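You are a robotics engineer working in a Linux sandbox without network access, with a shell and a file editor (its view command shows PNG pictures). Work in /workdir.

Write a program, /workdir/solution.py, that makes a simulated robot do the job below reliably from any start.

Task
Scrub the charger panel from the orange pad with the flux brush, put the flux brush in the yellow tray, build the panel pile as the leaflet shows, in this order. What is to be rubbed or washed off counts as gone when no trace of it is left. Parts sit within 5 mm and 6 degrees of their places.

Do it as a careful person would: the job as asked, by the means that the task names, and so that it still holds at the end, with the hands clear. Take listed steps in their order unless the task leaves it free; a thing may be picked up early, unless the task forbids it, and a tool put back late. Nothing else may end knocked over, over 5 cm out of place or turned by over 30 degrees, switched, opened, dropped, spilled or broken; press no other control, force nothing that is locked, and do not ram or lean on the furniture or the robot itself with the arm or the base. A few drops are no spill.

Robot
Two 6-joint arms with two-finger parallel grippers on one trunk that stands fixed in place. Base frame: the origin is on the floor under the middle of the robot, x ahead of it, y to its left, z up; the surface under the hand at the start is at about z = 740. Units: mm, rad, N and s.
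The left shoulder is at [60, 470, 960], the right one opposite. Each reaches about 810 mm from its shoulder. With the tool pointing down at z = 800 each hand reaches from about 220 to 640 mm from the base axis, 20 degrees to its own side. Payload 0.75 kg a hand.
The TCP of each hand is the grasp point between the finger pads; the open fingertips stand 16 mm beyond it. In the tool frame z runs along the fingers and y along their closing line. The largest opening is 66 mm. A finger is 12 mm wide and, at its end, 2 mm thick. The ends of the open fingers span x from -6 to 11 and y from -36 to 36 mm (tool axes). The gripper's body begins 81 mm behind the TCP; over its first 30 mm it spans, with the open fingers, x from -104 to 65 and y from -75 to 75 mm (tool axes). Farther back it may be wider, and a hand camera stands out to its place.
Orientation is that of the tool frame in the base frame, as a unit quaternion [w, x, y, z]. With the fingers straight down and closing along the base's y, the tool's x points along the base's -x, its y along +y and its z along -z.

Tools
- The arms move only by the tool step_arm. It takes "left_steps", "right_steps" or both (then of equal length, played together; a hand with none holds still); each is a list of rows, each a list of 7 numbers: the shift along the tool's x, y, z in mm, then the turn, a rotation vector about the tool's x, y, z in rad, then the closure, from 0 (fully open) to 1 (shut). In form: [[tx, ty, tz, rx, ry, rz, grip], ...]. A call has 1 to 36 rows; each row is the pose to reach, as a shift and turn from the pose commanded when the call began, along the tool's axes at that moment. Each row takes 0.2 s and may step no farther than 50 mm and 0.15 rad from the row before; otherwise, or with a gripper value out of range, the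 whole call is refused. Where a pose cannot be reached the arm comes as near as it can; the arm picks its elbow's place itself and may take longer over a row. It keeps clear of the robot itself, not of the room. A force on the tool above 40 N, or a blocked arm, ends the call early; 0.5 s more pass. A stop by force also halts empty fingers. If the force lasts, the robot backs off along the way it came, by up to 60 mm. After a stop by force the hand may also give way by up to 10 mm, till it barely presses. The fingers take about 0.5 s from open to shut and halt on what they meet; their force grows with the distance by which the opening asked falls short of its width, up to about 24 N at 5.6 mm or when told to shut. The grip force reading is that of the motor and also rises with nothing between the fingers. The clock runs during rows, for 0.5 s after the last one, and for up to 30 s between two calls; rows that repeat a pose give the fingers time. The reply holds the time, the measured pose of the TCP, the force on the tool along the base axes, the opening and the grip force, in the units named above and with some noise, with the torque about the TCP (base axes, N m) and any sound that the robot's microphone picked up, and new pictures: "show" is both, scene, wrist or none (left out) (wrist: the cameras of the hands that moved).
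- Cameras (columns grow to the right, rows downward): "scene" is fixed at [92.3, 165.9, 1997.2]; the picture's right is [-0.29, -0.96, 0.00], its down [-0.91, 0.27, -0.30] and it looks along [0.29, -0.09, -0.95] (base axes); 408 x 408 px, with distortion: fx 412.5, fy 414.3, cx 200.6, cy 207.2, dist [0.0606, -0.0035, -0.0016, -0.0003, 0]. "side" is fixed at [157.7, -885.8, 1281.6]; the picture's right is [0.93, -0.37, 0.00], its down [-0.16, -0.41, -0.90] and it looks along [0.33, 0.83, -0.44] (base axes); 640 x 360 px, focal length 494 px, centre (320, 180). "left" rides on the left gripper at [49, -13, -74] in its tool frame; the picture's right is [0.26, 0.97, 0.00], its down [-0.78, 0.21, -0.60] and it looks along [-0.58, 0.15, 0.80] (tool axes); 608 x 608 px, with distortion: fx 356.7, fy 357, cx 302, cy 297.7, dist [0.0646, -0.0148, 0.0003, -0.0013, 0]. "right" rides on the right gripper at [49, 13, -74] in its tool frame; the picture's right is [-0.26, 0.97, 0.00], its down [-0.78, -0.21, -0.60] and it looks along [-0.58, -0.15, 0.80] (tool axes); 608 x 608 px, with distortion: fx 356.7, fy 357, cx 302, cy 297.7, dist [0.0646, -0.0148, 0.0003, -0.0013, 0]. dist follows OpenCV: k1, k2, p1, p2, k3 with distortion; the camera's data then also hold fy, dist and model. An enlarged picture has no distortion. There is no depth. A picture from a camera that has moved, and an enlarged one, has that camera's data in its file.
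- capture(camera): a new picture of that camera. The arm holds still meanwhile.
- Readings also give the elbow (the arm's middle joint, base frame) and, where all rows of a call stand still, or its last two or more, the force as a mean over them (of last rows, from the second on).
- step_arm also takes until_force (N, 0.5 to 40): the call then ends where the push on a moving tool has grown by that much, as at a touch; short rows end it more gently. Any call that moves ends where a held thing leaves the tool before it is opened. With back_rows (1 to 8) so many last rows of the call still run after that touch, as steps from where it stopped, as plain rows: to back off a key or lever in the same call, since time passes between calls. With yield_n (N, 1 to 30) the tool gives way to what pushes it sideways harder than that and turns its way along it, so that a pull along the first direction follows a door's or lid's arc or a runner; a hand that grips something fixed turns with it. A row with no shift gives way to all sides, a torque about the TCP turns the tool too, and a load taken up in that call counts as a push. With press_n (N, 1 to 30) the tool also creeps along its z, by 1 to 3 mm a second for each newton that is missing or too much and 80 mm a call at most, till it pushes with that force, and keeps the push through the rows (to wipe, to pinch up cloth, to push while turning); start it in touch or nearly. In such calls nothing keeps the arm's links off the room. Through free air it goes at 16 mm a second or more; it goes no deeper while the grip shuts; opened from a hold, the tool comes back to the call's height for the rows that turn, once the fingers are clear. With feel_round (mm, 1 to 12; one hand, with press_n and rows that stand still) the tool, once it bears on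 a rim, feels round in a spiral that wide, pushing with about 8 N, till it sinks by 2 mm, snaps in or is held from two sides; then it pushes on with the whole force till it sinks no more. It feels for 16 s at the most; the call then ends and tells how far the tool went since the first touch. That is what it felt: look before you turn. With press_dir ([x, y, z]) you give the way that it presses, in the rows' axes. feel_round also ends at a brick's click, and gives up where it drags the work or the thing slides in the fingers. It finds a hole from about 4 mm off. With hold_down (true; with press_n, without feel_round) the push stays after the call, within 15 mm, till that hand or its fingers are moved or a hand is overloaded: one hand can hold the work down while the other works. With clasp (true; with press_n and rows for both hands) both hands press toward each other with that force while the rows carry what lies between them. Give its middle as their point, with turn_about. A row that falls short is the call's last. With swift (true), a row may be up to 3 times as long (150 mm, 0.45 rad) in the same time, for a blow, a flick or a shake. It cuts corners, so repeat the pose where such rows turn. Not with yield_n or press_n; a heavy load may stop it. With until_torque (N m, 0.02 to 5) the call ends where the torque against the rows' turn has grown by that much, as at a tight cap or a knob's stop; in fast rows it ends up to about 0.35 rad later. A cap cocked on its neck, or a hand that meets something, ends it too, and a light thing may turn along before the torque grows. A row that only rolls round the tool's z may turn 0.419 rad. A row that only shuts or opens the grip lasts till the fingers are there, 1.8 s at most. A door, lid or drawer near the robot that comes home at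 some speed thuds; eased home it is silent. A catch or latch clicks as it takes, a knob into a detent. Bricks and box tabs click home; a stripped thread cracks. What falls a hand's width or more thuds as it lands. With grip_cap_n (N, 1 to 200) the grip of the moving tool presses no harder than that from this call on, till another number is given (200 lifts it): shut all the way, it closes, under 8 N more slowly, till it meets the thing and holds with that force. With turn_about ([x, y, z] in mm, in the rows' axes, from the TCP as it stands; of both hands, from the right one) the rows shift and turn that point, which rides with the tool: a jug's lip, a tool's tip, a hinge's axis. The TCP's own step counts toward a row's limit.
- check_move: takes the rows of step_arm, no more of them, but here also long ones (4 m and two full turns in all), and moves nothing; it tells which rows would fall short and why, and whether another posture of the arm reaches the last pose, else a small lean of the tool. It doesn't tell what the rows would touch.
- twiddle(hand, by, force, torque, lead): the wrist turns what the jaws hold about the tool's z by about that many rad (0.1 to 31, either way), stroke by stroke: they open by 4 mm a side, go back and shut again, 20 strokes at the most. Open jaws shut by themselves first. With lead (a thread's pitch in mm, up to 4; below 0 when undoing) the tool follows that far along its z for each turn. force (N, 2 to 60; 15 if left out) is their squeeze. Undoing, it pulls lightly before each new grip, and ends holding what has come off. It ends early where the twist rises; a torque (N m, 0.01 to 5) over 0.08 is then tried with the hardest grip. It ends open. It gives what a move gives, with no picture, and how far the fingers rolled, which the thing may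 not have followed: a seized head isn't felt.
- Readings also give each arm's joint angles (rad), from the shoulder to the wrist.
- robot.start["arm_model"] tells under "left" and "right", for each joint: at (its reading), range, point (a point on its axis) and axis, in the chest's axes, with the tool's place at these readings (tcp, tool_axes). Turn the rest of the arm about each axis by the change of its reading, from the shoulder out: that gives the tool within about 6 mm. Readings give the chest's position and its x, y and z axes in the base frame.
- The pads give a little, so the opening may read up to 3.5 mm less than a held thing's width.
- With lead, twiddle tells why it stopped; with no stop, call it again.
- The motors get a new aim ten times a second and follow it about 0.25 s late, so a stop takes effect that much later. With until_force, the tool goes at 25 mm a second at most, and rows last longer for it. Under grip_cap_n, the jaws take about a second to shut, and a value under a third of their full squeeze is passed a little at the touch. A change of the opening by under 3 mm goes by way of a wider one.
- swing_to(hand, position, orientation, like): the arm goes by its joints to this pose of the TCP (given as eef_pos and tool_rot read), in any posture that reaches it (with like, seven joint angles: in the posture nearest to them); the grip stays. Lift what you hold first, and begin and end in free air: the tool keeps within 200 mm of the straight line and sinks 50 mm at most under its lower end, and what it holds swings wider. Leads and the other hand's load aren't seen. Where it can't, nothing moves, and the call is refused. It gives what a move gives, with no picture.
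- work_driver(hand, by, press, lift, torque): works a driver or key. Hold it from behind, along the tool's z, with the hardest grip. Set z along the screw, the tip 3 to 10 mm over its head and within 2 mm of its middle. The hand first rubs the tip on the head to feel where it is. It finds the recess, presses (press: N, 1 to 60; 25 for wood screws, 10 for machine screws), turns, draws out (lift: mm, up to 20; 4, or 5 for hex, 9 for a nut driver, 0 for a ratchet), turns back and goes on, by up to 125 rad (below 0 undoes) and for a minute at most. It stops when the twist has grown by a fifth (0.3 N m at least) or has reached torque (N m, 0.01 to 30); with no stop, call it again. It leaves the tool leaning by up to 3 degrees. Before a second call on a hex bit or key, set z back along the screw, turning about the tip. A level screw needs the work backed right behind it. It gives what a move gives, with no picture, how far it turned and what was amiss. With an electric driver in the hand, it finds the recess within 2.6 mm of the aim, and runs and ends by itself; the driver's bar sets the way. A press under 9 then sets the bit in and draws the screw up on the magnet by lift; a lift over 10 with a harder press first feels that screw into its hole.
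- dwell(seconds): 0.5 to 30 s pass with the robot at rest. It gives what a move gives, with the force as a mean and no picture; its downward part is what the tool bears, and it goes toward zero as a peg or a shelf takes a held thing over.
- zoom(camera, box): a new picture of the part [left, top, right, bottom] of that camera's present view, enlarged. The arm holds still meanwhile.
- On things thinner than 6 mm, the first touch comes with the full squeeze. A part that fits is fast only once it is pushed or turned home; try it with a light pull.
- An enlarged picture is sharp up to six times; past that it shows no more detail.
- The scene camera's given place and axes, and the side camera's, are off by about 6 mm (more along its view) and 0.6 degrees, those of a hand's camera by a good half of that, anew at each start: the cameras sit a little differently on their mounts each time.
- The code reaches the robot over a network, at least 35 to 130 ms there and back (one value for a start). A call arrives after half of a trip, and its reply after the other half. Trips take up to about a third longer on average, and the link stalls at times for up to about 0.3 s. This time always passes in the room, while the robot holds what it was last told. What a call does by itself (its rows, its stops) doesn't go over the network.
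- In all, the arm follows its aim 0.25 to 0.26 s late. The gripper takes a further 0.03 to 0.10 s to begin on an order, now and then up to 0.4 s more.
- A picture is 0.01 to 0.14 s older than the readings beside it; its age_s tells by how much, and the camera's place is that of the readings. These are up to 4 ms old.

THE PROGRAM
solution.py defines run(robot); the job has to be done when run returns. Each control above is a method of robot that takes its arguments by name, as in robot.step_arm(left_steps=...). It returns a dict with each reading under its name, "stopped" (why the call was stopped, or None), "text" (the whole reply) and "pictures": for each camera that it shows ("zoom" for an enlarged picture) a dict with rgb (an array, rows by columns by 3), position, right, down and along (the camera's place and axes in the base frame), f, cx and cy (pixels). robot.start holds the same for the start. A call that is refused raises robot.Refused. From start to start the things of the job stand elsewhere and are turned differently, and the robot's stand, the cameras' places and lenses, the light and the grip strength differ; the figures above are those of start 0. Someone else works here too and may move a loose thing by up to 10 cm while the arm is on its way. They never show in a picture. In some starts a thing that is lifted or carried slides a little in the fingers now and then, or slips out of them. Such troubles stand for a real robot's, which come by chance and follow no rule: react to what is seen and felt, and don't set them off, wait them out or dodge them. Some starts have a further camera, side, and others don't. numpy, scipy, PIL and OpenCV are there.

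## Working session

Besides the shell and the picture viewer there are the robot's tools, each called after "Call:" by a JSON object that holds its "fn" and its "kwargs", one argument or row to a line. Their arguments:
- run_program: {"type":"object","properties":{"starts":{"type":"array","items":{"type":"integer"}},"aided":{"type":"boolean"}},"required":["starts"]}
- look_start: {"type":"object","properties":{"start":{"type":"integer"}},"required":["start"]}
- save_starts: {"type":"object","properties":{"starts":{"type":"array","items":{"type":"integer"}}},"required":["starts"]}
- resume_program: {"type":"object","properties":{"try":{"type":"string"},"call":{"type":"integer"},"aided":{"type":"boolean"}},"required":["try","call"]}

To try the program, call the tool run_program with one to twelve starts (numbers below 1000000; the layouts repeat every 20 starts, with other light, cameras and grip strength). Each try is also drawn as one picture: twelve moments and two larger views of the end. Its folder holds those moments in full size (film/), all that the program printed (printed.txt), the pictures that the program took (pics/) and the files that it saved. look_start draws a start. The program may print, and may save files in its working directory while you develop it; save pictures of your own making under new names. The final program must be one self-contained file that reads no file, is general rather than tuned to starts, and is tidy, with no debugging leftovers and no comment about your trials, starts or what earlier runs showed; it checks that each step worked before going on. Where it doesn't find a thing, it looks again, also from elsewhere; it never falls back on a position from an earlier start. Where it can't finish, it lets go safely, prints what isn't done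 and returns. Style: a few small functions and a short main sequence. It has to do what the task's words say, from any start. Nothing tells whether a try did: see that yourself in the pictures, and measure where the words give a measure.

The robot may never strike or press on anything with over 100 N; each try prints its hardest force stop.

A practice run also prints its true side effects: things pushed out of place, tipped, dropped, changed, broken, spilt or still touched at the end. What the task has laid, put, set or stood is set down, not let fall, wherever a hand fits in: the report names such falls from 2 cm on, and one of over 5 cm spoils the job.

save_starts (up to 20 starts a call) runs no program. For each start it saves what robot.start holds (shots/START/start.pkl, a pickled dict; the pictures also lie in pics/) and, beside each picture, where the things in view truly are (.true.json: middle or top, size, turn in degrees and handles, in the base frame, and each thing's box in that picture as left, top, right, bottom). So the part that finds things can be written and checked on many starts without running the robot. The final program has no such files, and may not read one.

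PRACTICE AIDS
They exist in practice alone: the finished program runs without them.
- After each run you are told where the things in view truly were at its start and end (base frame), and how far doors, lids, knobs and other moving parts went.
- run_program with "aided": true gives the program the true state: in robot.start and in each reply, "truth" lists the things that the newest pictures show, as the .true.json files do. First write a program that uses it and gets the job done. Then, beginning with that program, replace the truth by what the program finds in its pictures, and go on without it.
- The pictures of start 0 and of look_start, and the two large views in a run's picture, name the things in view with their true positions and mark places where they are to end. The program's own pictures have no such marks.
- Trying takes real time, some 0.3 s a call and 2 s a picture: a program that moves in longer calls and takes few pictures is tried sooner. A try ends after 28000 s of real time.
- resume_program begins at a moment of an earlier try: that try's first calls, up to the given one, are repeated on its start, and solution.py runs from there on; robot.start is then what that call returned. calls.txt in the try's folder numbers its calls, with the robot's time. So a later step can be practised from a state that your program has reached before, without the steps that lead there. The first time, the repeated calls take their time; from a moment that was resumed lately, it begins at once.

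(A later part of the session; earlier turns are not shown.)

```bash
cd /workdir && cat src/e_cell.py
```

```text
# ---------------------------------------------------------------- the workplace

ROBOT = [((-260, -620, 760), (170, 620, 835)), ((-230, -40, 0), (-130, 40, 2000))]
ON_BENCH = spread((30, 30, 0.01), (0.01, 0.01, 15))
ANYHOW = spread((30, 30, 15), (20, 20, 15))
LEANS = np.array([(0, 0, 0), (1, 0, 0), (-1, 0, 0), (0, 0.7, 0), (0, -0.7, 0)])
EVERYWHERE = (480, 0), 560, np.arange(0, 360, 10) * DEG
LAYOUT = [('carrier', [('carrier', np.eye(4))], 1), ('tray', [('tray', np.eye(4))], 1),
          ('pad', [('pad', np.eye(4)), ('panel', raised(PARTS_DOWN, PAD))], 1),
          ('panel', [('panel', np.eye(4))], 5), ('brush', [('brush', ON_ITS_SIDE)], 1)]


def place(group, T):
    return [Thing(kind, T @ local) for kind, local in group]


def shift(things, D):
    for thing in things:
        thing.T = D @ thing.T


def neighbours(known, things):
    return [other for other in known if other not in things and distance(other.T, things[0].T) < 260 and other.kind != 'leaflet']


def upright(thing):
    """A frame at the thing whose z axis points up."""
    return pose(thing.T[:3, 3])


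class Cell:
    """The robot and what is known of the things round it."""

    def __init__(self, robot):
        self.robot, self.reply = robot, robot.start
        self.scene = robot.start['pictures']['scene']
        self.scene_error = np.zeros(6)
        self.things, self.pile, self.furniture, self.area, self.first_view, self.calibrated = [], [], [], None, None, False
        self.arms = [Arm(self, 'left'), Arm(self, 'right')]

    def call(self, name, **arguments):
        try:
            reply = getattr(self.robot, name)(**arguments)
        except self.robot.Refused as refusal:
            raise Trouble(f'{name} was refused: {refusal}')
        if 'left_eef_pos' in reply:
            self.reply = reply
        for arm in self.arms:
            if arm.held:
                arm.held.T = arm.tool @ arm.in_hand
        return reply

    def all(self, *kinds):
        return [thing for thing in self.things if thing.kind in kinds]

    def one(self, kind):
        return self.all(kind)[0]

    def but(self, things):
        return [thing for thing in self.things if thing not in things]

    def other(self, arm):
        return self.arms[arm is self.arms[0]]

    def busy_arm(self):
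        return next((arm for arm in self.arms if arm.held), None)

    def blocks(self, arm=None, without=(), floor=0.0):
        """Everything that this arm must keep clear of, as inverse poses and half sizes of boxes."""
        boxes = [(np.eye(4), *box) for box in [((0, -2000, 0), (2000, 2000, BENCH + floor))] + ROBOT + self.furniture]
        boxes += [(thing.T, *box) for thing in self.but(without) for box in thing.model.blocks]
        boxes += self.other(arm).boxes() if arm else []
        return (np.array([inv(T @ pose(np.add(low, high) / 2)) for T, low, high in boxes]),
                np.array([np.subtract(high, low) / 2 for _, low, high in boxes]))

    def scene_camera(self, error):
        return camera_pose(self.scene) @ pose(error[:3], error[3:])

    def scene_view(self, points):
        """An enlarged picture of these points from the scene camera."""
        C = self.scene_camera(self.scene_error)
        pixels, size = View.of(self.scene, C).pixels(points), len(self.scene['rgb'])
        half = np.clip(np.ptp(pixels, axis=0).max() / 2 + 8, size / 12, size / 2)
        middle = np.clip((pixels.min(0) + pixels.max(0)) / 2, half, size - half)
        box = [int(round(v)) for v in (*(middle - half), *(middle + half))]
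        blockers = np.vstack([arm.balls(arm.q)[0] + [0, 0, 0, 4] for arm in self.arms])
        return View.of(self.call('zoom', camera='scene', box=box)['pictures']['zoom'], C, blockers)

    def close_up(self, things, margin=15):
        points = np.vstack([apply(thing.T, thing.shell()) for thing in things])
        return self.scene_view(np.vstack([points + [dx, dy, 0] for dx in (-margin, margin) for dy in (-margin, margin)]))

    def overview(self):
        return self.scene_view([(x, y, BENCH) for x in (200, 760) for y in (-560, 620)])

    def hand_view(self, arm, thing=None):
        """A picture of the hand's camera, at a size that suits the thing to be looked at."""
        picture = self.call('capture', camera=arm.hand)['pictures'][arm.hand]
        blockers = finger_balls(arm.reading('grip_width')) + [0, 0, 0, 1.5]
        if arm.held and arm.held is not thing:
            blockers = np.vstack([blockers, level(apply(arm.in_hand, arm.held.shell(12)), 6)])
        view = View.of(picture, arm.camera(arm.read_joints(), arm.errors), np.c_[apply(arm.tool, blockers[:, :3]), blockers[:, 3]])
        return view.reduced(apply(thing.T, thing.model.marks)) if thing else view


def candidates(view, group, centre, reach, yaws):
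    """Where on the bench the group may stand, as (score, things)."""
    T = flat(*centre, 0)
    return [(score, place(group, D @ T)) for score, D in search(view, place(group, T), T[:3, 3], reach, -np.asarray(yaws), 4.0, -UP)]


def facing_right(view, things, choices):
    """Of the turns that look much alike, the one that fits best."""
    hub = upright(things[0])
    spun = [moved(things, hub @ pose(turn=(0, 0, turn)) @ inv(hub)) for turn in choices]
    return max((moved(way, fit(view, way, hub, ON_BENCH, reaches=(6, 3)).D) for way in spun), key=lambda way: agreement(view, way))


def label_side(view, T):
    """The carrier's pose, turned so that its label lies at -y."""
    strip = grid(np.arange(-28, 29), (-97, -96, -95), FLOOR)
    return max((T, T @ pose(turn=(0, 0, np.pi))), key=lambda T: view.colours(apply(T, strip)).min(-1).mean())


def lies_free(thing, others):
    """Whether the thing, as it is taken to lie, cuts into none of the others."""
    points = apply(thing.T, thing.shell(10))
    return not any(np.any(np.all(np.abs(apply(inv(other.T), points) - np.add(low, high) / 2) < np.subtract(high, low) / 2 - 1, axis=1))
                   for other in others for low, high in other.model.blocks)


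def sight_line(C, thing):
    """A frame at the thing whose z axis is this camera's line of sight."""
    return axes(thing.T[:3, 3], thing.T[:3, 3] - C[:3, 3], (0, 1, 0))


def confirm_fallen(view, thing, others):
    """Fit a thing that may lean on something, from guesses round its best pose so far; tells whether it is there."""
    def tried(change):
        guess = replace(thing, T=thing.T @ change)
        found = fit(view, [guess], sight_line(view.C, guess), ANYHOW, others, reaches=(16, 8, 4))
        guess.T = found.D @ guess.T
        facing = abs(guess.T[:3, 2] @ sight_line(view.C, guess)[:3, 2])
        return agreement(view, [guess], others) * (facing > 0.4), found, guess.T

    thing.fallen, thing.T = True, pose(-8 * sight_line(view.C, thing)[:3, 2]) @ thing.T
    turns, steps = ((0, np.pi), (0, 40, -40)) if thing.kind == 'panel' else ((0,), (0,))
    for changes in ([pose(turn=lean * 35 * DEG) @ pose(turn=(0, 0, turn)) for lean in LEANS for turn in turns],
                    [pose((step, 0, 0), (0, 0, turn)) for step in steps for turn in turns], [pose(turn=lean * 15 * DEG) for lean in LEANS]):
        score, found, thing.T = max(map(tried, changes), key=lambda result: result[0])
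        if score < 0.3:
            break
    DEBUG(view, thing, replace(found, D=np.eye(4)))
    SAY('fallen', round(score, 2), twist(thing.T)[:3], np.arccos(thing.T[2, 2].clip(-1, 1)) / DEG, apply(thing.T, thing.shell())[:, 2].min())
    return score > 0.45 and found.holds(20, 0.65)


def confirm(view, things, others):
    """Tell whether things that were found roughly stand there, and correct their poses."""
    first = things[0]
    shift(things, fit(view, things, upright(first), ON_BENCH, others, reaches=(16, 8, 4)).D)
    if first.kind == 'carrier':
        shift(things, label_side(view, facing_right(view, things, (0, np.pi / 2))[0].T) @ inv(first.T))
    for thing in things:
        if thing.kind == 'panel' and first.kind != 'carrier':
            thing.T = facing_right(view, [thing], (0, np.pi))[0].T
    found = fit(view, things, upright(first), ON_BENCH, others, reaches=(4, 3))
    shift(things, found.D)
    DEBUG(view, first, replace(found, D=np.eye(4)))
    if first.kind in RESTING:
        return found.holds(20, 0.85 if first.kind == 'panel' else 0.6) and slope(first.T) < 0.1 and lies_free(first, others)
    return found.holds(6, 0.2 if first.kind == 'leaflet' else 0.5)


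def discover(cell, guesses, known, patience=4):
    """Look closely at the best guesses that are none of the known things; yields those that hold, with their pictures."""
    def among(others, within):
        return any(other.kind == first.kind and np.linalg.norm((first.T - other.T)[:2, 3]) < within for other in others)

    tried = []
    for _, things in sorted(guesses, key=lambda guess: -guess[0]):
        first = things[0]
        if first.T[0, 3] < 180 or among(known + tried, 50):
            continue
        tried += [replace(first), first]
        view, others = cell.close_up(things), neighbours(known, things)
        there = confirm(view, things, others) or (first.kind in RESTING and confirm_fallen(cell.close_up(things, 45), first, others))
        if there and not among(known, 15):
            yield things, view
        elif not (patience := patience - 1):
            return


def lookouts(cell):
    """Pictures of the whole bench: two from the scene camera, then one from each free hand."""
    for _ in range(2):
        yield cell.overview()
    for arm in [arm for arm in cell.arms if not arm.held]:
        arm.travel(LOOKOUT, opening=WIDE)
        view = cell.hand_view(arm)
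        arm.park()
        yield view


def find_furniture(cell):
    """Box in the shelf beside the bench's left end (its post, its board and its inside), and the wall cabinet."""
    x, y = np.mean([thing.T[0, 3] for thing in cell.all('panel', 'carrier')]), cell.one('holder').T[1, 3]
    strip = grid(np.arange(x - 190, x + 380, 4), np.arange(y + 53, y + 130), BENCH)
    colours = cell.scene_view(strip.reshape(-1, 3)).colours(strip)
    end = y + 55 + np.sqrt(np.linalg.norm(colours[:, 4:] - colours[:, :-4], axis=-1).clip(0, 40)).mean(0).argmax()
    SAY('bench end', end, end - y)
    cell.furniture = [((x - 15, end + 30, 0), (x + 60, 2000, 2000)), ((x, end + 30, 0), (2000, 2000, 990)),
                      ((x, end + 65, 0), (2000, 2000, 2000)), ((x + 290, -2000, 1050), (2000, 2000, 2000))]


def survey(cell):
    """Find all the things, and from them the furniture."""
    sights, cell.things, cell.first_view = [], [], cell.overview()
    for name, group, count in LAYOUT + [('rack', RACK, 1), ('leaflet', [('leaflet', LEANING)], 1)]:
        middle = np.mean([thing.T[:2, 3] for thing in cell.all('panel', 'carrier')] or [(480, 0)], axis=0)
        centre, reach, yaws = {'rack': (middle + [0, 370], 180, np.arange(-130, -49, 5) * DEG),
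                               'leaflet': (middle + [200, -60], 200, np.arange(-110, -69, 5) * DEG)}.get(name, EVERYWHERE)
        for view in itertools.chain([cell.first_view], lookouts(cell)):
            found = list(itertools.islice(discover(cell, candidates(view, group, centre, reach, yaws), cell.things), count))
            cell.things += [thing for things, _ in found for thing in things]
            sights, count = sights + found, count - len(found)
            if not count:
                break
        else:
            raise Trouble(f'no {name} was found')
    find_furniture(cell)
    cell.area = cv2.convexHull(np.float32(np.vstack([apply(t.T, t.shell())[:, :2] for t in cell.but(cell.all('leaflet'))])))
    return sights


def open_groups(cell):
    """The things that can be seen from above, in groups that move as one."""
    rack = cell.one('holder')
    standing = [sheet for sheet in cell.all(*THICK) if sheet not in cell.pile and distance(sheet.T, rack.T) < 120]
    groups = [[cell.one('carrier')] + cell.pile, [rack] + standing]
    return groups + [[thing] for thing in cell.but(sum(groups, []) + cell.all('leaflet') + [arm.held for arm in cell.arms])]


def track(cell, view, things, sigma, reaches):
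    """Fit things where they were; a panel's four boards are alike, so it may fit better one board further along."""
    T, others = things[0].T, neighbours(cell.things, things)
    frame = sight_line(cell.scene_camera(cell.scene_error), things[0]) if things[0].fallen else upright(things[0])
    found = fit(view, things, frame, sigma, others, reaches=reaches)
    for step in (40, -40) if things[0].kind == 'panel' and not found.holds(share=0.9) else ():
        other = fit(view, things, frame, sigma, others, T @ pose((step, 0, 0)) @ inv(T), reaches)
        found = other if other.holds(found.good + 4, found.good / max(found.visible, 1) + 0.1) else found
    DEBUG(view, things[0], found)
    return found


def travelled(thing, D):
    """How far this motion takes any part of the thing sideways."""
    return np.linalg.norm((apply(D @ thing.T, thing.shell()) - apply(thing.T, thing.shell()))[:, :2], axis=1).max()


def follow_up(cell, things, view=None):
    """Correct the poses of things that are about where they were; tells whether they are."""
    found = track(cell, view or cell.close_up(things), things, ON_BENCH, (14, 6, 3))
    there = found.holds(6, 0.8 if things[0].kind == 'panel' else 0.6)
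    if there:
        shift(things, found.D)
    return there


def ground(cell, T):
    """How high above the bench a thing comes to lie here."""
    def over(kind, half):
        return np.all(np.abs(apply(inv(cell.one(kind).T), T[:3, 3])[:2]) < half)

    if over('carrier', 100):
        return max([FLOOR] + [sheet.T[2, 3] - BENCH + 1 for sheet in cell.pile if sheet.kind in THICK])
    return PAD * (over('pad', (95, 50)) or over('tray', (50, 117)))


def loose_candidates(cell, view, thing, leans):
    """Where a loose thing may lie, on the bench or on a level support, or lean in one of these ways."""
    level_ways = [(raised(way, height), height) for way in RESTING[thing.kind] for height in {0, PAD, ground(cell, cell.one('carrier').T)}]
    leaning = [way @ pose(turn=lean * 55 * DEG) for way in RESTING[thing.kind] for lean in leans]
    ways = level_ways + [(raised(way, -apply(way, thing.shell())[:, 2].min()), None) for way in leaning]
    return [(score, things) for way, height in ways for score, things in candidates(view, [(thing.kind, way)], *EVERYWHERE)
            if height in (None, ground(cell, things[0].T))]


def find_again(cell, things, known):
    """Search for things that were moved or have fallen: first where it is likeliest, then at large, then from the hands."""
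    first, yaw = things[0], yaw_of(things[0].T)
    group = [(thing.kind, inv(flat(*first.T[:2, 3], yaw)) @ thing.T) for thing in things]
    for attempt, view in enumerate(lookouts(cell)):
        if first.kind in RESTING:
            guesses = loose_candidates(cell, view if attempt else view.changed_since(cell.first_view), first, LEANS[1:] if attempt == 1 else [])
        else:
            guesses = candidates(view, group, *(EVERYWHERE if attempt else (first.T[:2, 3], 130, yaw + np.arange(-30, 31, 5) * DEG)))
        for found, _ in discover(cell, guesses, known):
            first.fallen = found[0].fallen
            return shift(things, found[0].T @ inv(first.T))
    print(f'The {first.kind} was not found again.')


def refresh(cell):
    """Look at everything anew. What seems gone may only lie under a fallen thing."""
    lost = [things for things in open_groups(cell) if not follow_up(cell, things)]
    lost.sort(key=lambda things: (not things[0].fallen, things[0].kind in RESTING))
    for number, things in enumerate(lost):
        if not (number and follow_up(cell, things)):
            find_again(cell, things, cell.but(sum(lost[number:], cell.pile[:len(cell.pile) // 3 * 3])))


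def stow(arm):
    """Draw the arm straight back and up from wherever it starts, then turn it out of the picture."""
    folded = np.r_[arm.q[0], PARKED[1:3], arm.q[3], PARKED[4], arm.q[5]]
    high = np.r_[folded[0], -0.55, 1.75, folded[3], 1.9, folded[5]]
    way = [arm.q, high, np.r_[PARKED[0], high[1:3], 0, high[4], PARKED[5]], PARKED]
    arm.follow(np.vstack([joint_line(a, b, 15)[1:] for a, b in zip(way, way[1:])]))
    arm.take_over()


def viewpoints(cell, arm, count):
    """Postures, as unlike each other as can be, from which the hand's camera sees a panel."""
    rng, blocks, options = np.random.default_rng(0), cell.blocks(arm), []
    panels = [panel for panel in cell.all('panel') if panel.T[2, 2] > 0]
    for _ in range(1500):
        panel = panels[rng.integers(len(panels))]
        C = axes((0, 0, 0), (*rng.uniform(-0.7, 0.7, 2), -1), (0, 1, 0)) @ pose(turn=(0, 0, rng.uniform(-np.pi, np.pi)))
        q = inverse(arm.hand, pose(panel.T[:3, 3] - C[:3, 2] * rng.uniform(200, 260)) @ C @ inv(arm.mount))
        if q is not None and np.abs(q[[3, 5]]).max() < 2 and q[2] > 0.8 and arm.clearance(q, blocks)[0] > 55:
            options.append(q)
    if len(options) < count:
        raise Trouble(f'the {arm.hand} hand has no view of a panel')
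    chosen = [min(options, key=lambda q: np.abs(q[3:] - [0, 1.3, 0.5]).sum())]
    while len(chosen) < count:
        chosen.append(max(options, key=lambda q: min(np.linalg.norm((q - c) * [2, 2, 1, 1, 1.5, 0.5]) for c in chosen)))
    return chosen[:1] + sorted(chosen[1:], key=lambda q: q[5])


def adjust(cell, panels, sightings):
    """Fit the errors of both arms and of all cameras, and the panels' places, to every sighting."""
    def unpack(x):
        return x[:6], (x[6:18], x[18:30]), [panel.T @ flat(*v, 0) for panel, v in zip(panels, x[30:].reshape(-1, 3))]

    def residuals(x):
        scene, errors, poses = unpack(x)
        out = [x / sigma]
        for arm, joints, view, matches in sightings:
            C = arm.camera(joints, errors[cell.arms.index(arm)]) if arm else cell.scene_camera(scene)
            out.append(misses(replace(view, C=C), poses, matches).ravel())
        return np.concatenate(out)

    per_arm = np.r_[np.array([0.7, 0.7, 0.7, 3, 3, 3]) * DEG, spread(2.5, 0.3)]
    sigma = np.r_[spread((5, 5, 10), 0.5), per_arm, per_arm, np.tile([100, 100, 1], len(panels))]
    start = np.r_[cell.scene_error, cell.arms[0].errors, cell.arms[1].errors, np.zeros(3 * len(panels))]
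    solved = least_squares(residuals, start, x_scale='jac', loss='soft_l1', max_nfev=10)
    before = cell.scene_camera(cell.scene_error)
    cell.scene_error, errors, poses = unpack(solved.x)
    for arm, found in zip(cell.arms, errors):
        arm.errors = found
    for thing in cell.but(panels):
        seen = cell.scene_camera(cell.scene_error) @ inv(before) @ thing.T
        eye, height = cell.scene_camera(cell.scene_error)[:3, 3], thing.T[2, 3]
        point = eye + (seen[:3, 3] - eye) * (height - eye[2]) / (seen[2, 3] - eye[2])
        thing.T = pose(point - thing.T[:3, 3]) @ thing.T
    for panel, T in zip(panels, poses):
        panel.T = T


def calibrate(cell, sights):
    """Let each hand look at the panels from several sides, to learn where it truly is."""
    panels = [panel for panel in cell.all('panel') if panel.T[2, 2] > 0]
    sightings = []
    for things, view in sights:
        if things[0] in panels:
            matches = fit(view, things, upright(things[0]), spread(20, 2), reaches=(4, 3)).matches
            sightings.append((None, None, view, [matches[0] + panels.index(things[0])] + matches[1:]))
    for arm in cell.arms:
        seen = 0
        for q in viewpoints(cell, arm, 5):
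            arm.travel(q)
            view = cell.hand_view(arm)
            centre = view.C[:3, 3] + view.C[:3, 2] * 230
            near = [panel for panel in panels if np.linalg.norm(panel.T[:3, 3] - centre) < 230]
            guesses = [np.eye(4)] + [D for _, D in search(view, near, centre, 60, np.array([-4, 0, 4]) * DEG, 2.5)[:3]]
            best = max((fit(view, panels, view.C, spread(15, 5), start=D, reaches=(12, 6, 3)) for D in guesses), key=lambda found: found.good)
            if best.holds(20):
                sightings.append((arm, arm.read_joints(), view, best.matches))
                adjust(cell, panels, sightings)
                seen += 1
        arm.park()
        if seen < 3:
            raise Trouble(f'the {arm.hand} hand could not be calibrated')
    find_furniture(cell)
    cell.calibrated = True
```

```bash
cd /workdir && cat src/f_panels.py src/g_plates.py
```

```text
# ---------------------------------------------------------------- taking and setting down

NEAR = spread((15, 15, 3), (0.7, 0.7, 8))
SLENDER = spread((15, 15, 0.3), (0.2, 0.2, 8))
IN_RACK = spread((3, 3, 1), (0.5, 0.5, 1))
ASKEW = spread((3, 3, 15), (6, 6, 4))
IN_HAND = spread((5, 3, 5), (3, 9, 3))


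@dataclass
class Hold:
    G: np.ndarray        # the tool's pose in the thing's frame
    opening: float
    widths: tuple        # the least and the most that the shut fingers may read
    cost: float


def room(arm, poses, blocks, **how):
    """The least gap on the way through these tool poses; far below zero where the arm cannot follow them."""
    path = []
    for T in poses:
        path.append(inverse(arm.hand, T))
        if path[-1] is None or np.abs(path[-1] - path[-min(2, len(path))]).max() > 1.1:
            return -1000.0
    spare = np.minimum(path - LOW, HIGH - path) * [20, 80, 32, 20, 60, 20]
    return min(arm.clearance(path, blocks, **how).min(), 5 + spare.min())


def backed(T, way):
    return T @ pose((0, 0, -way))


def clear_height(cell, T):
    """How far a thing at T has to be raised to be free of the carrier's posts, or of its neighbours."""
    near = distance(cell.one('carrier').T, T) < 130 + 200 * slope(T)
    return max(35.0, near * (BENCH + 95 - T[2, 3])) + 50 * slope(T)


def look(cell, arm, thing):
    """Correct a thing's pose from a picture of the hand's camera."""
    view = cell.hand_view(arm, thing)
    sigma = ASKEW if thing.fallen else {'brush': SLENDER, 'panel': NEAR}.get(thing.kind, IN_RACK)
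    for reaches in ((12, 5, 3), (30, 14, 6, 3)):
        found = track(cell, view, [thing], sigma, reaches)
        if found.holds(min(8, len(thing.model.marks) // 6), 0.55) and travelled(thing, found.D) < 20:
            return shift([thing], found.D)
    raise Trouble(f'the {thing.kind} is not where it was')


def measure_held(cell, arm, view, frame, sigma):
    """Correct how the held thing lies in the fingers, if the picture shows it well; sigma is its freedom in the frame."""
    thing = arm.held
    for reaches in ((14, 5, 3), (38, 14, 6, 3)):
        found = fit(view, [thing], frame, sigma, neighbours(cell.things, [thing]), reaches=reaches)
        DEBUG(view, thing, found)
        if found.holds(7, 0.6) and distance(found.D @ thing.T, thing.T) < 25:
            thing.T = found.D @ thing.T
            arm.in_hand = inv(arm.tool) @ thing.T
            return


def approach(cell, arm, thing, T, opening):
    """Bring the hand to where it sees the thing and has a straight way on to T, and look."""
    blocks = cell.blocks(arm, [thing])
    options = [backed(T, 75), raised(backed(T, 45), 25), raised(T, 60), backed(T, 40), raised(T, 25)]
    arm.travel(next((V for V in options if room(arm, [V, *between(V, T, 20)], blocks, opening=opening, skip=3) > 4), T), opening=opening)
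    look(cell, arm, thing)


def grasp(arm, thing, hold):
    arm.width = arm.grip(0)
    SAY('width', arm.width)
    if not hold.widths[0] <= arm.width <= hold.widths[1]:
        raise Trouble(f'the fingers missed the {thing.kind}')
    arm.held, arm.hold, arm.in_hand, arm.came_from = thing, hold, inv(arm.tool) @ thing.T, thing.T
    thing.fallen = False


def holding(arm):
    return arm.held is not None and arm.reading('grip_width') > 0.45 * arm.width


def check_hold(cell, arm):
    """Feel that the thing is still in the fingers and, for a panel held from above, see how it lies in them."""
    if not holding(arm):
        raise Trouble(f'the {arm.held.kind} has slipped out of the fingers')
    if arm.held.kind == 'panel' and isinstance(arm.hold, Hold):
        measure_held(cell, arm, cell.hand_view(arm, arm.held), backed(arm.tool, -10), IN_HAND)


def check_below(cell, arm, point, kinds=('carrier', 'tray', 'pad')):
    """Make sure that what the hand has come to was not moved meanwhile, as far as that can be seen.
    A doubt that a clear look has already laid to rest is not raised again."""
    thing, in_sight = min(cell.all(*kinds), key=lambda thing: np.linalg.norm(thing.T[:3, 3] - point)), 0
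    if np.linalg.norm(thing.T[:3, 3] - point) > 110:
        return
    for picture, sigma in ((lambda: cell.close_up([thing]), ON_BENCH), (lambda: cell.hand_view(arm, thing), NEAR)):
        found = track(cell, picture(), [thing], sigma, (10, 4, 3))
        if found.holds(5) and travelled(thing, found.D) < 7:
            return
        in_sight = max(in_sight, found.visible)
    if in_sight > 10 and (thing.doubted is None or distance(thing.doubted, thing.T) > 3):
        thing.doubted = thing.T
        raise Trouble(f'the {thing.kind} is not where it was')


def land(arm, T):
    """Go the last bit down to T: once more if friction holds the hand back, and easing off if it bears on something."""
    arm.glide(T, pace=0.12)
    NOTE('landed', arm, T)
    lag, push = arm.tool[2, 3] - T[2, 3], arm.reading('force')[2]
    if lag > 1 and push > 13:
        arm.glide(raised(T, lag + 0.5), pace=0.12)
    elif lag > 2 and push < 8:
        arm.settle(inverse(arm.hand, T, SLACK), 2, 1)
    NOTE('   then', arm, T)
    return arm.tool[2, 3] - T[2, 3]


def take(cell, arm, thing, hold):
    """Take a thing from above and lift it clear."""
    approach(cell, arm, thing, thing.off_its_face(18) @ hold.G, hold.opening)
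    arm.glide(thing.off_its_face(18) @ hold.G, within=2.5)
    look(cell, arm, thing)
    T = thing.T @ hold.G
    arm.glide(thing.off_its_face(13) @ hold.G, pace=0.2, within=1.2)
    if land(arm, T) > 7:
        raise Trouble(f'the fingers did not get down beside the {thing.kind}')
    grasp(arm, thing, hold)
    arm.glide(raised(T, clear_height(cell, thing.T)), pace=0.25)
    check_hold(cell, arm)


def carry(cell, arm, goal):
    """Bring the held thing over its goal."""
    arm.travel(raised(goal, clear_height(cell, goal)) @ inv(arm.in_hand))
    check_below(cell, arm, goal[:3, 3])
    check_hold(cell, arm)


def set_down(cell, arm, goal, within=0.9):
    """Lower the held thing and let go; on the way, the scene camera corrects a panel's aim."""
    height = clear_height(cell, goal)
    for top, bottom, accuracy, pace in ((height, 22, 2.5 * within, 0.3), (22, 6, within, 0.15)):
        if arm.held.kind == 'panel':
            measure_held(cell, arm, cell.close_up([arm.held]), arm.held.T, spread((6, 6, 0.1), (0.05, 0.05, 1)))
        T = goal @ inv(arm.in_hand)
        arm.glide(raised(T, top), raised(T, bottom), pace=pace, within=accuracy)
    NOTE('over goal', arm, raised(T, 6))
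    land(arm, T)
    arm.held.T, arm.held = goal, None
    arm.grip(arm.width + 8)
    arm.glide(raised(T, 14), pace=0.12)
    arm.glide(raised(T, height), pace=0.4)


def panel_holds():
    """The ways to hold a panel by one of its transformers, the tool leaning about its closing line."""
    holds = []
    for x, (closing, middle, opening, widths, cost), sign, lean in itertools.product(
            (-60, -20, 20, 60), (((1, 0, 0), (5.3, -8), 34, (16, 26), 0), ((0, 1, 0), (4, -7), 25, (12, 19), 8)), (1, -1),
            np.array([0, 12, -12, 24, -24, 32, -32, 39, -39, 46, -46]) * DEG):
        z = rot(np.multiply(closing, lean)) @ -UP
        tips = np.array([x + middle[0], middle[1], 5.5 + 6 * abs(np.sin(lean))]) + z * [5, 5, 0]
        G = axes(tips, z, np.multiply(closing, sign)) @ pose((-2.5, 0, -16))
        holds.append(Hold(G, opening, widths, cost + 25 * lean ** 2 + abs(x) / 10))
    return holds


def neck_holds(up):
    """Holds on the slanted neck of the brush from above, the tool leaning about its closing line."""
    holds, across = [], np.array([0.56, 0.83, 0])
    for lean, side in itertools.product(np.array([0, 10, 20, 30, -8, -16, -24]) * DEG, (1, -1)):
        z = rot(-across * lean * up) @ (-UP * up)
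        tips = np.array([7, -2, 0]) + z * (5.3 - 6 * np.sin(abs(lean))) / np.cos(lean)
        holds.append(Hold(axes(tips, z, across * side) @ pose((-2.5, 0, -16)), 30, (6, 16), abs(lean) * 10))
    return holds


HOLDS = {('panel', True): panel_holds(), ('brush', True): neck_holds(1), ('brush', False): neck_holds(-1)}


def holds(thing):
    return HOLDS[thing.kind, thing.kind == 'panel' or thing.T[2, 2] > 0]


def hold_costs(cell, thing, T):
    """For each arm and each hold, how cramped it is to take or set down the thing at T."""
    rooms, height = [], clear_height(cell, T)
    for arm in cell.arms:
        blocks = cell.blocks(arm, [thing])
        rooms.append([room(arm, [raised(T @ hold.G, h) for h in (0, height / 2, height)], blocks, opening=hold.opening, skip=3)
                      for hold in holds(thing)])
    return np.where(np.array(rooms) > 3, 2 * np.maximum(12 - np.array(rooms), 0), np.inf)


def hiding_costs(cell, panel, T):
    """For each arm and each hold, a cost for hiding the panel at T from the scene camera."""
    def in_sight(arm, q):
        balls = arm.balls(q, 20)[0]
        return np.sum(np.all(np.linalg.norm(np.cross(balls[:, None, :3] - eye, rays), axis=-1) > balls[:, 3:] + 12, axis=0))

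    eye = cell.scene_camera(cell.scene_error)[:3, 3]
    rays = apply(T, panel.model.marks) - eye
    rays /= np.linalg.norm(rays, axis=1, keepdims=True)
    return np.array([[0 if (q := inverse(arm.hand, T @ hold.G)) is None else max(0, 20 - in_sight(arm, q))
                      for hold in holds(panel)] for arm in cell.arms])


def best_hold(cell, thing, costs):
    """The least cost, and the arm and hold that it belongs to."""
    costs = costs + [hold.cost for hold in holds(thing)]
    arm, hold = np.unravel_index(costs.argmin(), costs.shape)
    return costs.min(), cell.arms[arm], holds(thing)[hold]


def free_spots(cell, thing):
    """Poses on the pad or the bench where the thing lies clear of everything, those between the arms first."""
    pad, shell = cell.one('pad'), thing.shell(20)
    lying = RESTING[thing.kind][int(thing.kind == 'brush' and thing.T[2, 2] < 0)]
    on_pad = [pad.T @ flat(0, 0, yaw, PAD) for yaw in (0, np.pi) if thing.kind == 'panel']
    on_bench = [flat(x, y, yaw * DEG) @ lying for x in range(240, 660, 30) for y in range(-450, 420, 30) for yaw in range(0, 360, 30)
                if cv2.pointPolygonTest(cell.area, (x, y), True) > 30]
    for poses, without in ((on_pad, [thing, pad]), (sorted(on_bench, key=lambda T: abs(T[1, 3]) + T[0, 3] / 3), [thing])):
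        back, half = cell.blocks(without=without)
        for T in poses:
            if gaps(level(apply(T, shell), 0)[None], (back[1:], half[1:]))[0] > 14 and all(
                    cv2.pointPolygonTest(cell.area, point, True) > -15 for point in apply(T, thing.shell(200))[:, :2].tolist()):
                yield T


def plan_hop(cell, thing, target):
    """The best move, as (cost, arm, hold, spot), to a free spot from which the thing can go on at the target's costs.
    Next best is a spot that brings it within reach of an arm that can serve the target."""
    start, plans = hold_costs(cell, thing, thing.T), []
    target = np.minimum(target, np.where(np.isinf(start).all(1), target.min(1) + 200, np.inf)[:, None])
    for spot in itertools.islice(free_spots(cell, thing), 300 if np.isfinite(start).any() else 0):
        costs = hold_costs(cell, thing, spot)
        cost, arm, hold = best_hold(cell, thing, start + costs)
        cost += best_hold(cell, thing, costs + target)[0]
        plans += [(cost, arm, hold, spot)] if cost < np.inf else []
        if sum(plan[0] < 200 for plan in plans) > 12:
            break
    return min(plans, key=lambda plan: plan[0], default=None)


def move(cell, thing, arm, hold, goal):
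    take(cell, arm, thing, hold)
    carry(cell, arm, goal)
    set_down(cell, arm, goal)
    arm.park()


# ---------------------------------------------------------------- plates pinched at an edge

@dataclass
class Pinch:
    point: tuple         # where the fingers cross the edge, in the thing's frame
    inward: tuple        # the way from there into the plate
    span: float          # how far off the opposite support is
    sink: float          # how far below the laid plate the lower finger can go
    angle: float         # of the fingers, in the plate's plane
    side: int            # on which side of the plate the tool's y axis lies
    widths = (0.4, 6)

    def edge(self, T):
        """A frame on the edge of the plate lying at T: x into the plate, z up."""
        normal = T[:3, 2] * np.sign(T[2, 2])
        return axes(apply(T, self.point), normal, np.cross(normal, T[:3, :3] @ self.inward))

    @property
    def G(self):
        tips = np.add(self.point, np.multiply(self.inward, 14))
        return axes(tips, rot(UP * self.angle) @ self.inward, UP * self.side) @ pose((-2.5, 0, -16))


def hinged(span, tilt, drop=0.0):
    """An edge's pose in its frame when the plate is tilted about its opposite support, which lies `drop` lower."""
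    return pose((span, 0, -drop), (0, tilt, 0)) @ pose((-span, 0, drop))


def laying(pinch, G, goal, tilt, steep, height):
    """Tool poses that bring the far edge down first, then lower the near edge on the lower finger and draw out."""
    E = pinch.edge(goal)
    local = inv(E) @ goal @ G
    depth, way = apply(local, (2.5, 0, 16))[0], E[:3, 0]
    down = E @ hinged(pinch.span, tilt) @ local
    low, free = [E @ pose(tip, (0, steep, 0)) @ pose((-depth, 0, WIDE / 2)) @ local
                 for tip in ((min(depth, 14), 0, 3 - pinch.sink / 5), (min(depth, 14) / 2.5, 0, 3 - pinch.sink))]
    return [raised(down, height), down, low, free, pose(-16 * way + UP) @ free, pose(-33 * way + 45 * UP) @ free]


def best_laying(cell, arm, pinch, goal, blocks, least):
    """The flattest way to lay a plate at its goal that leaves the arm room, as (cost, tilt, steep)."""
    best, height, G = (np.inf, 0, 0), clear_height(cell, goal), pinch.G
    for tilt in np.arange(10, 51, 5) * DEG:
        above, down = laying(pinch, G, goal, tilt, tilt, height)[:2]
        first = room(arm, [above, down], blocks, opening=0, skip=3)
        if first < 5:
            continue
        for steep in max(tilt, least) + np.arange(0, 25, 6) * DEG:
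            low, *leaving = laying(pinch, G, goal, tilt, steep, height)[2:]
            gap = min(first, room(arm, [down, *between(down, low, 30, 0.2), *leaving], blocks, opening=WIDE, skip=4) + 4)
            if gap >= 5 and steep < tilt + 30 * DEG:
                best = min(best, ((tilt + steep) / DEG / 3 + 2 * max(14 - gap, 0), tilt, steep))
        if tilt / DEG / 1.5 > best[0]:
            break
    return best


def lay(cell, arm, pinch, goal, tilt, steep):
    def poses():
        return laying(pinch, inv(arm.in_hand), goal, tilt, steep, clear_height(cell, goal))

    arm.travel(poses()[0])
    check_below(cell, arm, goal[:3, 3])
    check_hold(cell, arm)
    measure_held(cell, arm, cell.close_up([arm.held]), arm.held.T, spread((12, 12, 0.4), (0.3, 0.3, 6)))
    above, down, low, free, out, away = poses()
    arm.glide(raised(above, -12), pace=0.3, within=1.0)
    NOTE('above', arm, raised(above, -12))
    for T in between(raised(above, -12), raised(down, 1), 22):
        arm.glide(T, pace=0.15)
        NOTE('down', arm, T)
    check_hold(cell, arm)
    arm.held.T, arm.held = goal, None
    way = between(down, low, 4, 0.02)
    arm.glide(*way, openings=np.minimum(np.linspace(4, 1.3 * WIDE, len(way)), WIDE), pace=0.2)
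    NOTE('low', arm, low)
    SNAP(cell, arm)
    arm.glide(free, pace=0.1)
    NOTE('free', arm, free)
    arm.glide(out, pace=0.2)
    arm.glide(away, pace=0.4)


# ---------------------------------------------------------------- sheets

SHEET_OPENING = 26.0


def sheet_goals(T):
    """The poses in which a sheet lies the same as at T."""
    return [T @ pose(turn=turn) for turn in np.vstack([np.zeros(3), np.eye(3) * np.pi])]


def drawing_out(sheet, pinch):
    """Tool poses from above the standing sheet to the pinch, and up out of the rack."""
    return [sheet.T @ pose((0, way, 0)) @ pinch.G for way in (37, 0, 58)]


def plan_sheet(cell, sheet, goal):
    """The best way to lay a sheet. The posts cannot hold the cover back, so there the finger sinks clear before it draws out."""
    plans, sink = [], 11 if sheet.kind == 'cover' else 2
    for arm in cell.arms:
        blocks = cell.blocks(arm, [sheet])
        for x, angle, side in itertools.product((0, -22, 22, -44, 44), np.array([0, -20, 20, -38, 38]) * DEG, (1, -1)):
            pinch = Pinch((x, 93, 0), (0, -1, 0), 172, sink, angle, side)
            cost = abs(x) / 10 + abs(angle) * 10 + 2 * max(8 - room(arm, drawing_out(sheet, pinch), blocks, opening=SHEET_OPENING), 0)
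            if cost + 12 > min([plan[0] for plan in plans] + [200]):
                continue
            for T in sheet_goals(goal):
                more, tilt, steep = best_laying(cell, arm, pinch, T, blocks, 22 * DEG)
                plans.append((cost + more, arm, pinch, T, tilt, steep))
    best = min(plans, key=lambda plan: plan[0], default=[np.inf])
    if best[0] == np.inf:
        raise Trouble(f'no way to bring the {sheet.kind} to the carrier')
    return best[1:]


def move_sheet(cell, sheet, goal):
    arm, pinch, goal, tilt, steep = plan_sheet(cell, sheet, goal)
    SAY(arm.hand, pinch, tilt / DEG, steep / DEG)
    arm.travel(raised(drawing_out(sheet, pinch)[0], 25), opening=SHEET_OPENING)
    look(cell, arm, sheet)
    above, at, up = drawing_out(sheet, pinch)
    arm.glide(above, within=2)
    arm.glide(at, pace=0.25, within=2)
    NOTE('at sheet', arm, at)
    grasp(arm, sheet, pinch)
    arm.glide(up, pace=0.2)
    check_hold(cell, arm)
    lay(cell, arm, pinch, goal, tilt, steep)
    arm.park()


# ---------------------------------------------------------------- turning a panel over

LIFT_OPENINGS = np.linspace(36, 6, 7)


def panel_pinches():
    """The places on a panel's edges where a finger fits in between the parts, with their costs."""
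    long_edges = [(-43, ((-7.5, 0), (-3, -20), (-12.5, 20), (-2, -38), (-15, 38))), (43, ((7, 0), (3, -20), (9.5, 20), (-2, -40), (10, 40)))]
    sites = [((x + step, y), (0, -np.sign(y)), 86, angle) for y, ways in long_edges for x, angle in ways for step in (0, -40, 40)]
    sites += [((80, -32), (-1, 0), 160, angle) for angle in (0, -20, 20, -40)] + [((-80, 32), (1, 0), 160, angle) for angle in (0, -20, -40)]
    return [(np.hypot(*point) / 5 + abs(angle) / 4, Pinch((*point, BOARD / 2), (*inward, 0), span, 0, angle * DEG, side))
            for point, inward, span, angle in sites for side in (1, -1)]


def lifting(panel, pinch, tilt):
    """Tool poses that put the lower finger under the edge, then raise that edge about the far parts till the board lies along it."""
    E = pinch.edge(panel.T)
    local = inv(E) @ panel.T @ pinch.G
    edges = [hinged(pinch.span - 9, angle, 15)[:3, 3] for angle in np.linspace(0, tilt, len(LIFT_OPENINGS))]
    slack = np.linspace(4.5, -1, len(edges))
    poses = [E @ pose(edge, (0, tilt, 0)) @ pose((0, 0, opening / 2 - gap)) @ local for edge, opening, gap in zip(edges, LIFT_OPENINGS, slack)]
    return [backed(poses[0], 28)] + poses


def lift_options(cell, panel):
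    """The ways to pick up a panel that lies parts down, best first, as (cost, arm, pinch, tilt)."""
    options = []
    for arm in cell.arms:
        blocks = cell.blocks(arm, [panel])
        for cost, pinch in panel_pinches():
            ways = []
            for tilt in np.arange(0 if panel.fallen else 30, 56, 5) * DEG:
                poses = lifting(panel, pinch, tilt)
                gap = room(arm, poses + [raised(poses[-1], clear_height(cell, panel.T))], blocks, opening=LIFT_OPENINGS[0], skip=4)
                if gap > 4:
                    ways.append((cost + tilt / DEG / 2 + 2 * max(12 - gap, 0), arm, pinch, tilt))
            options += sorted(ways, key=lambda way: way[0])[:1]
    return sorted(options, key=lambda option: option[0])


def lift_by_edge(cell, arm, panel, pinch, tilt):
    approach(cell, arm, panel, lifting(panel, pinch, tilt)[0], LIFT_OPENINGS[0])
    arm.glide(lifting(panel, pinch, tilt)[0], within=2.5)
    look(cell, arm, panel)
    near, under, *rising = lifting(panel, pinch, tilt)
    arm.glide(backed(under, 18), pace=0.2, within=1.0)
    arm.glide(under, pace=0.15)
    NOTE('under', arm, under)
    SNAP(cell, arm)
    arm.glide(*rising, openings=LIFT_OPENINGS[1:], pace=0.15)
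    NOTE('risen', arm, rising[-1])
    SNAP(cell, arm)
    grasp(arm, panel, pinch)
    arm.in_hand = inv(pinch.G)
    arm.glide(raised(arm.tool, clear_height(cell, arm.came_from)), pace=0.25)
    SNAP(cell, arm)
    check_hold(cell, arm)
```

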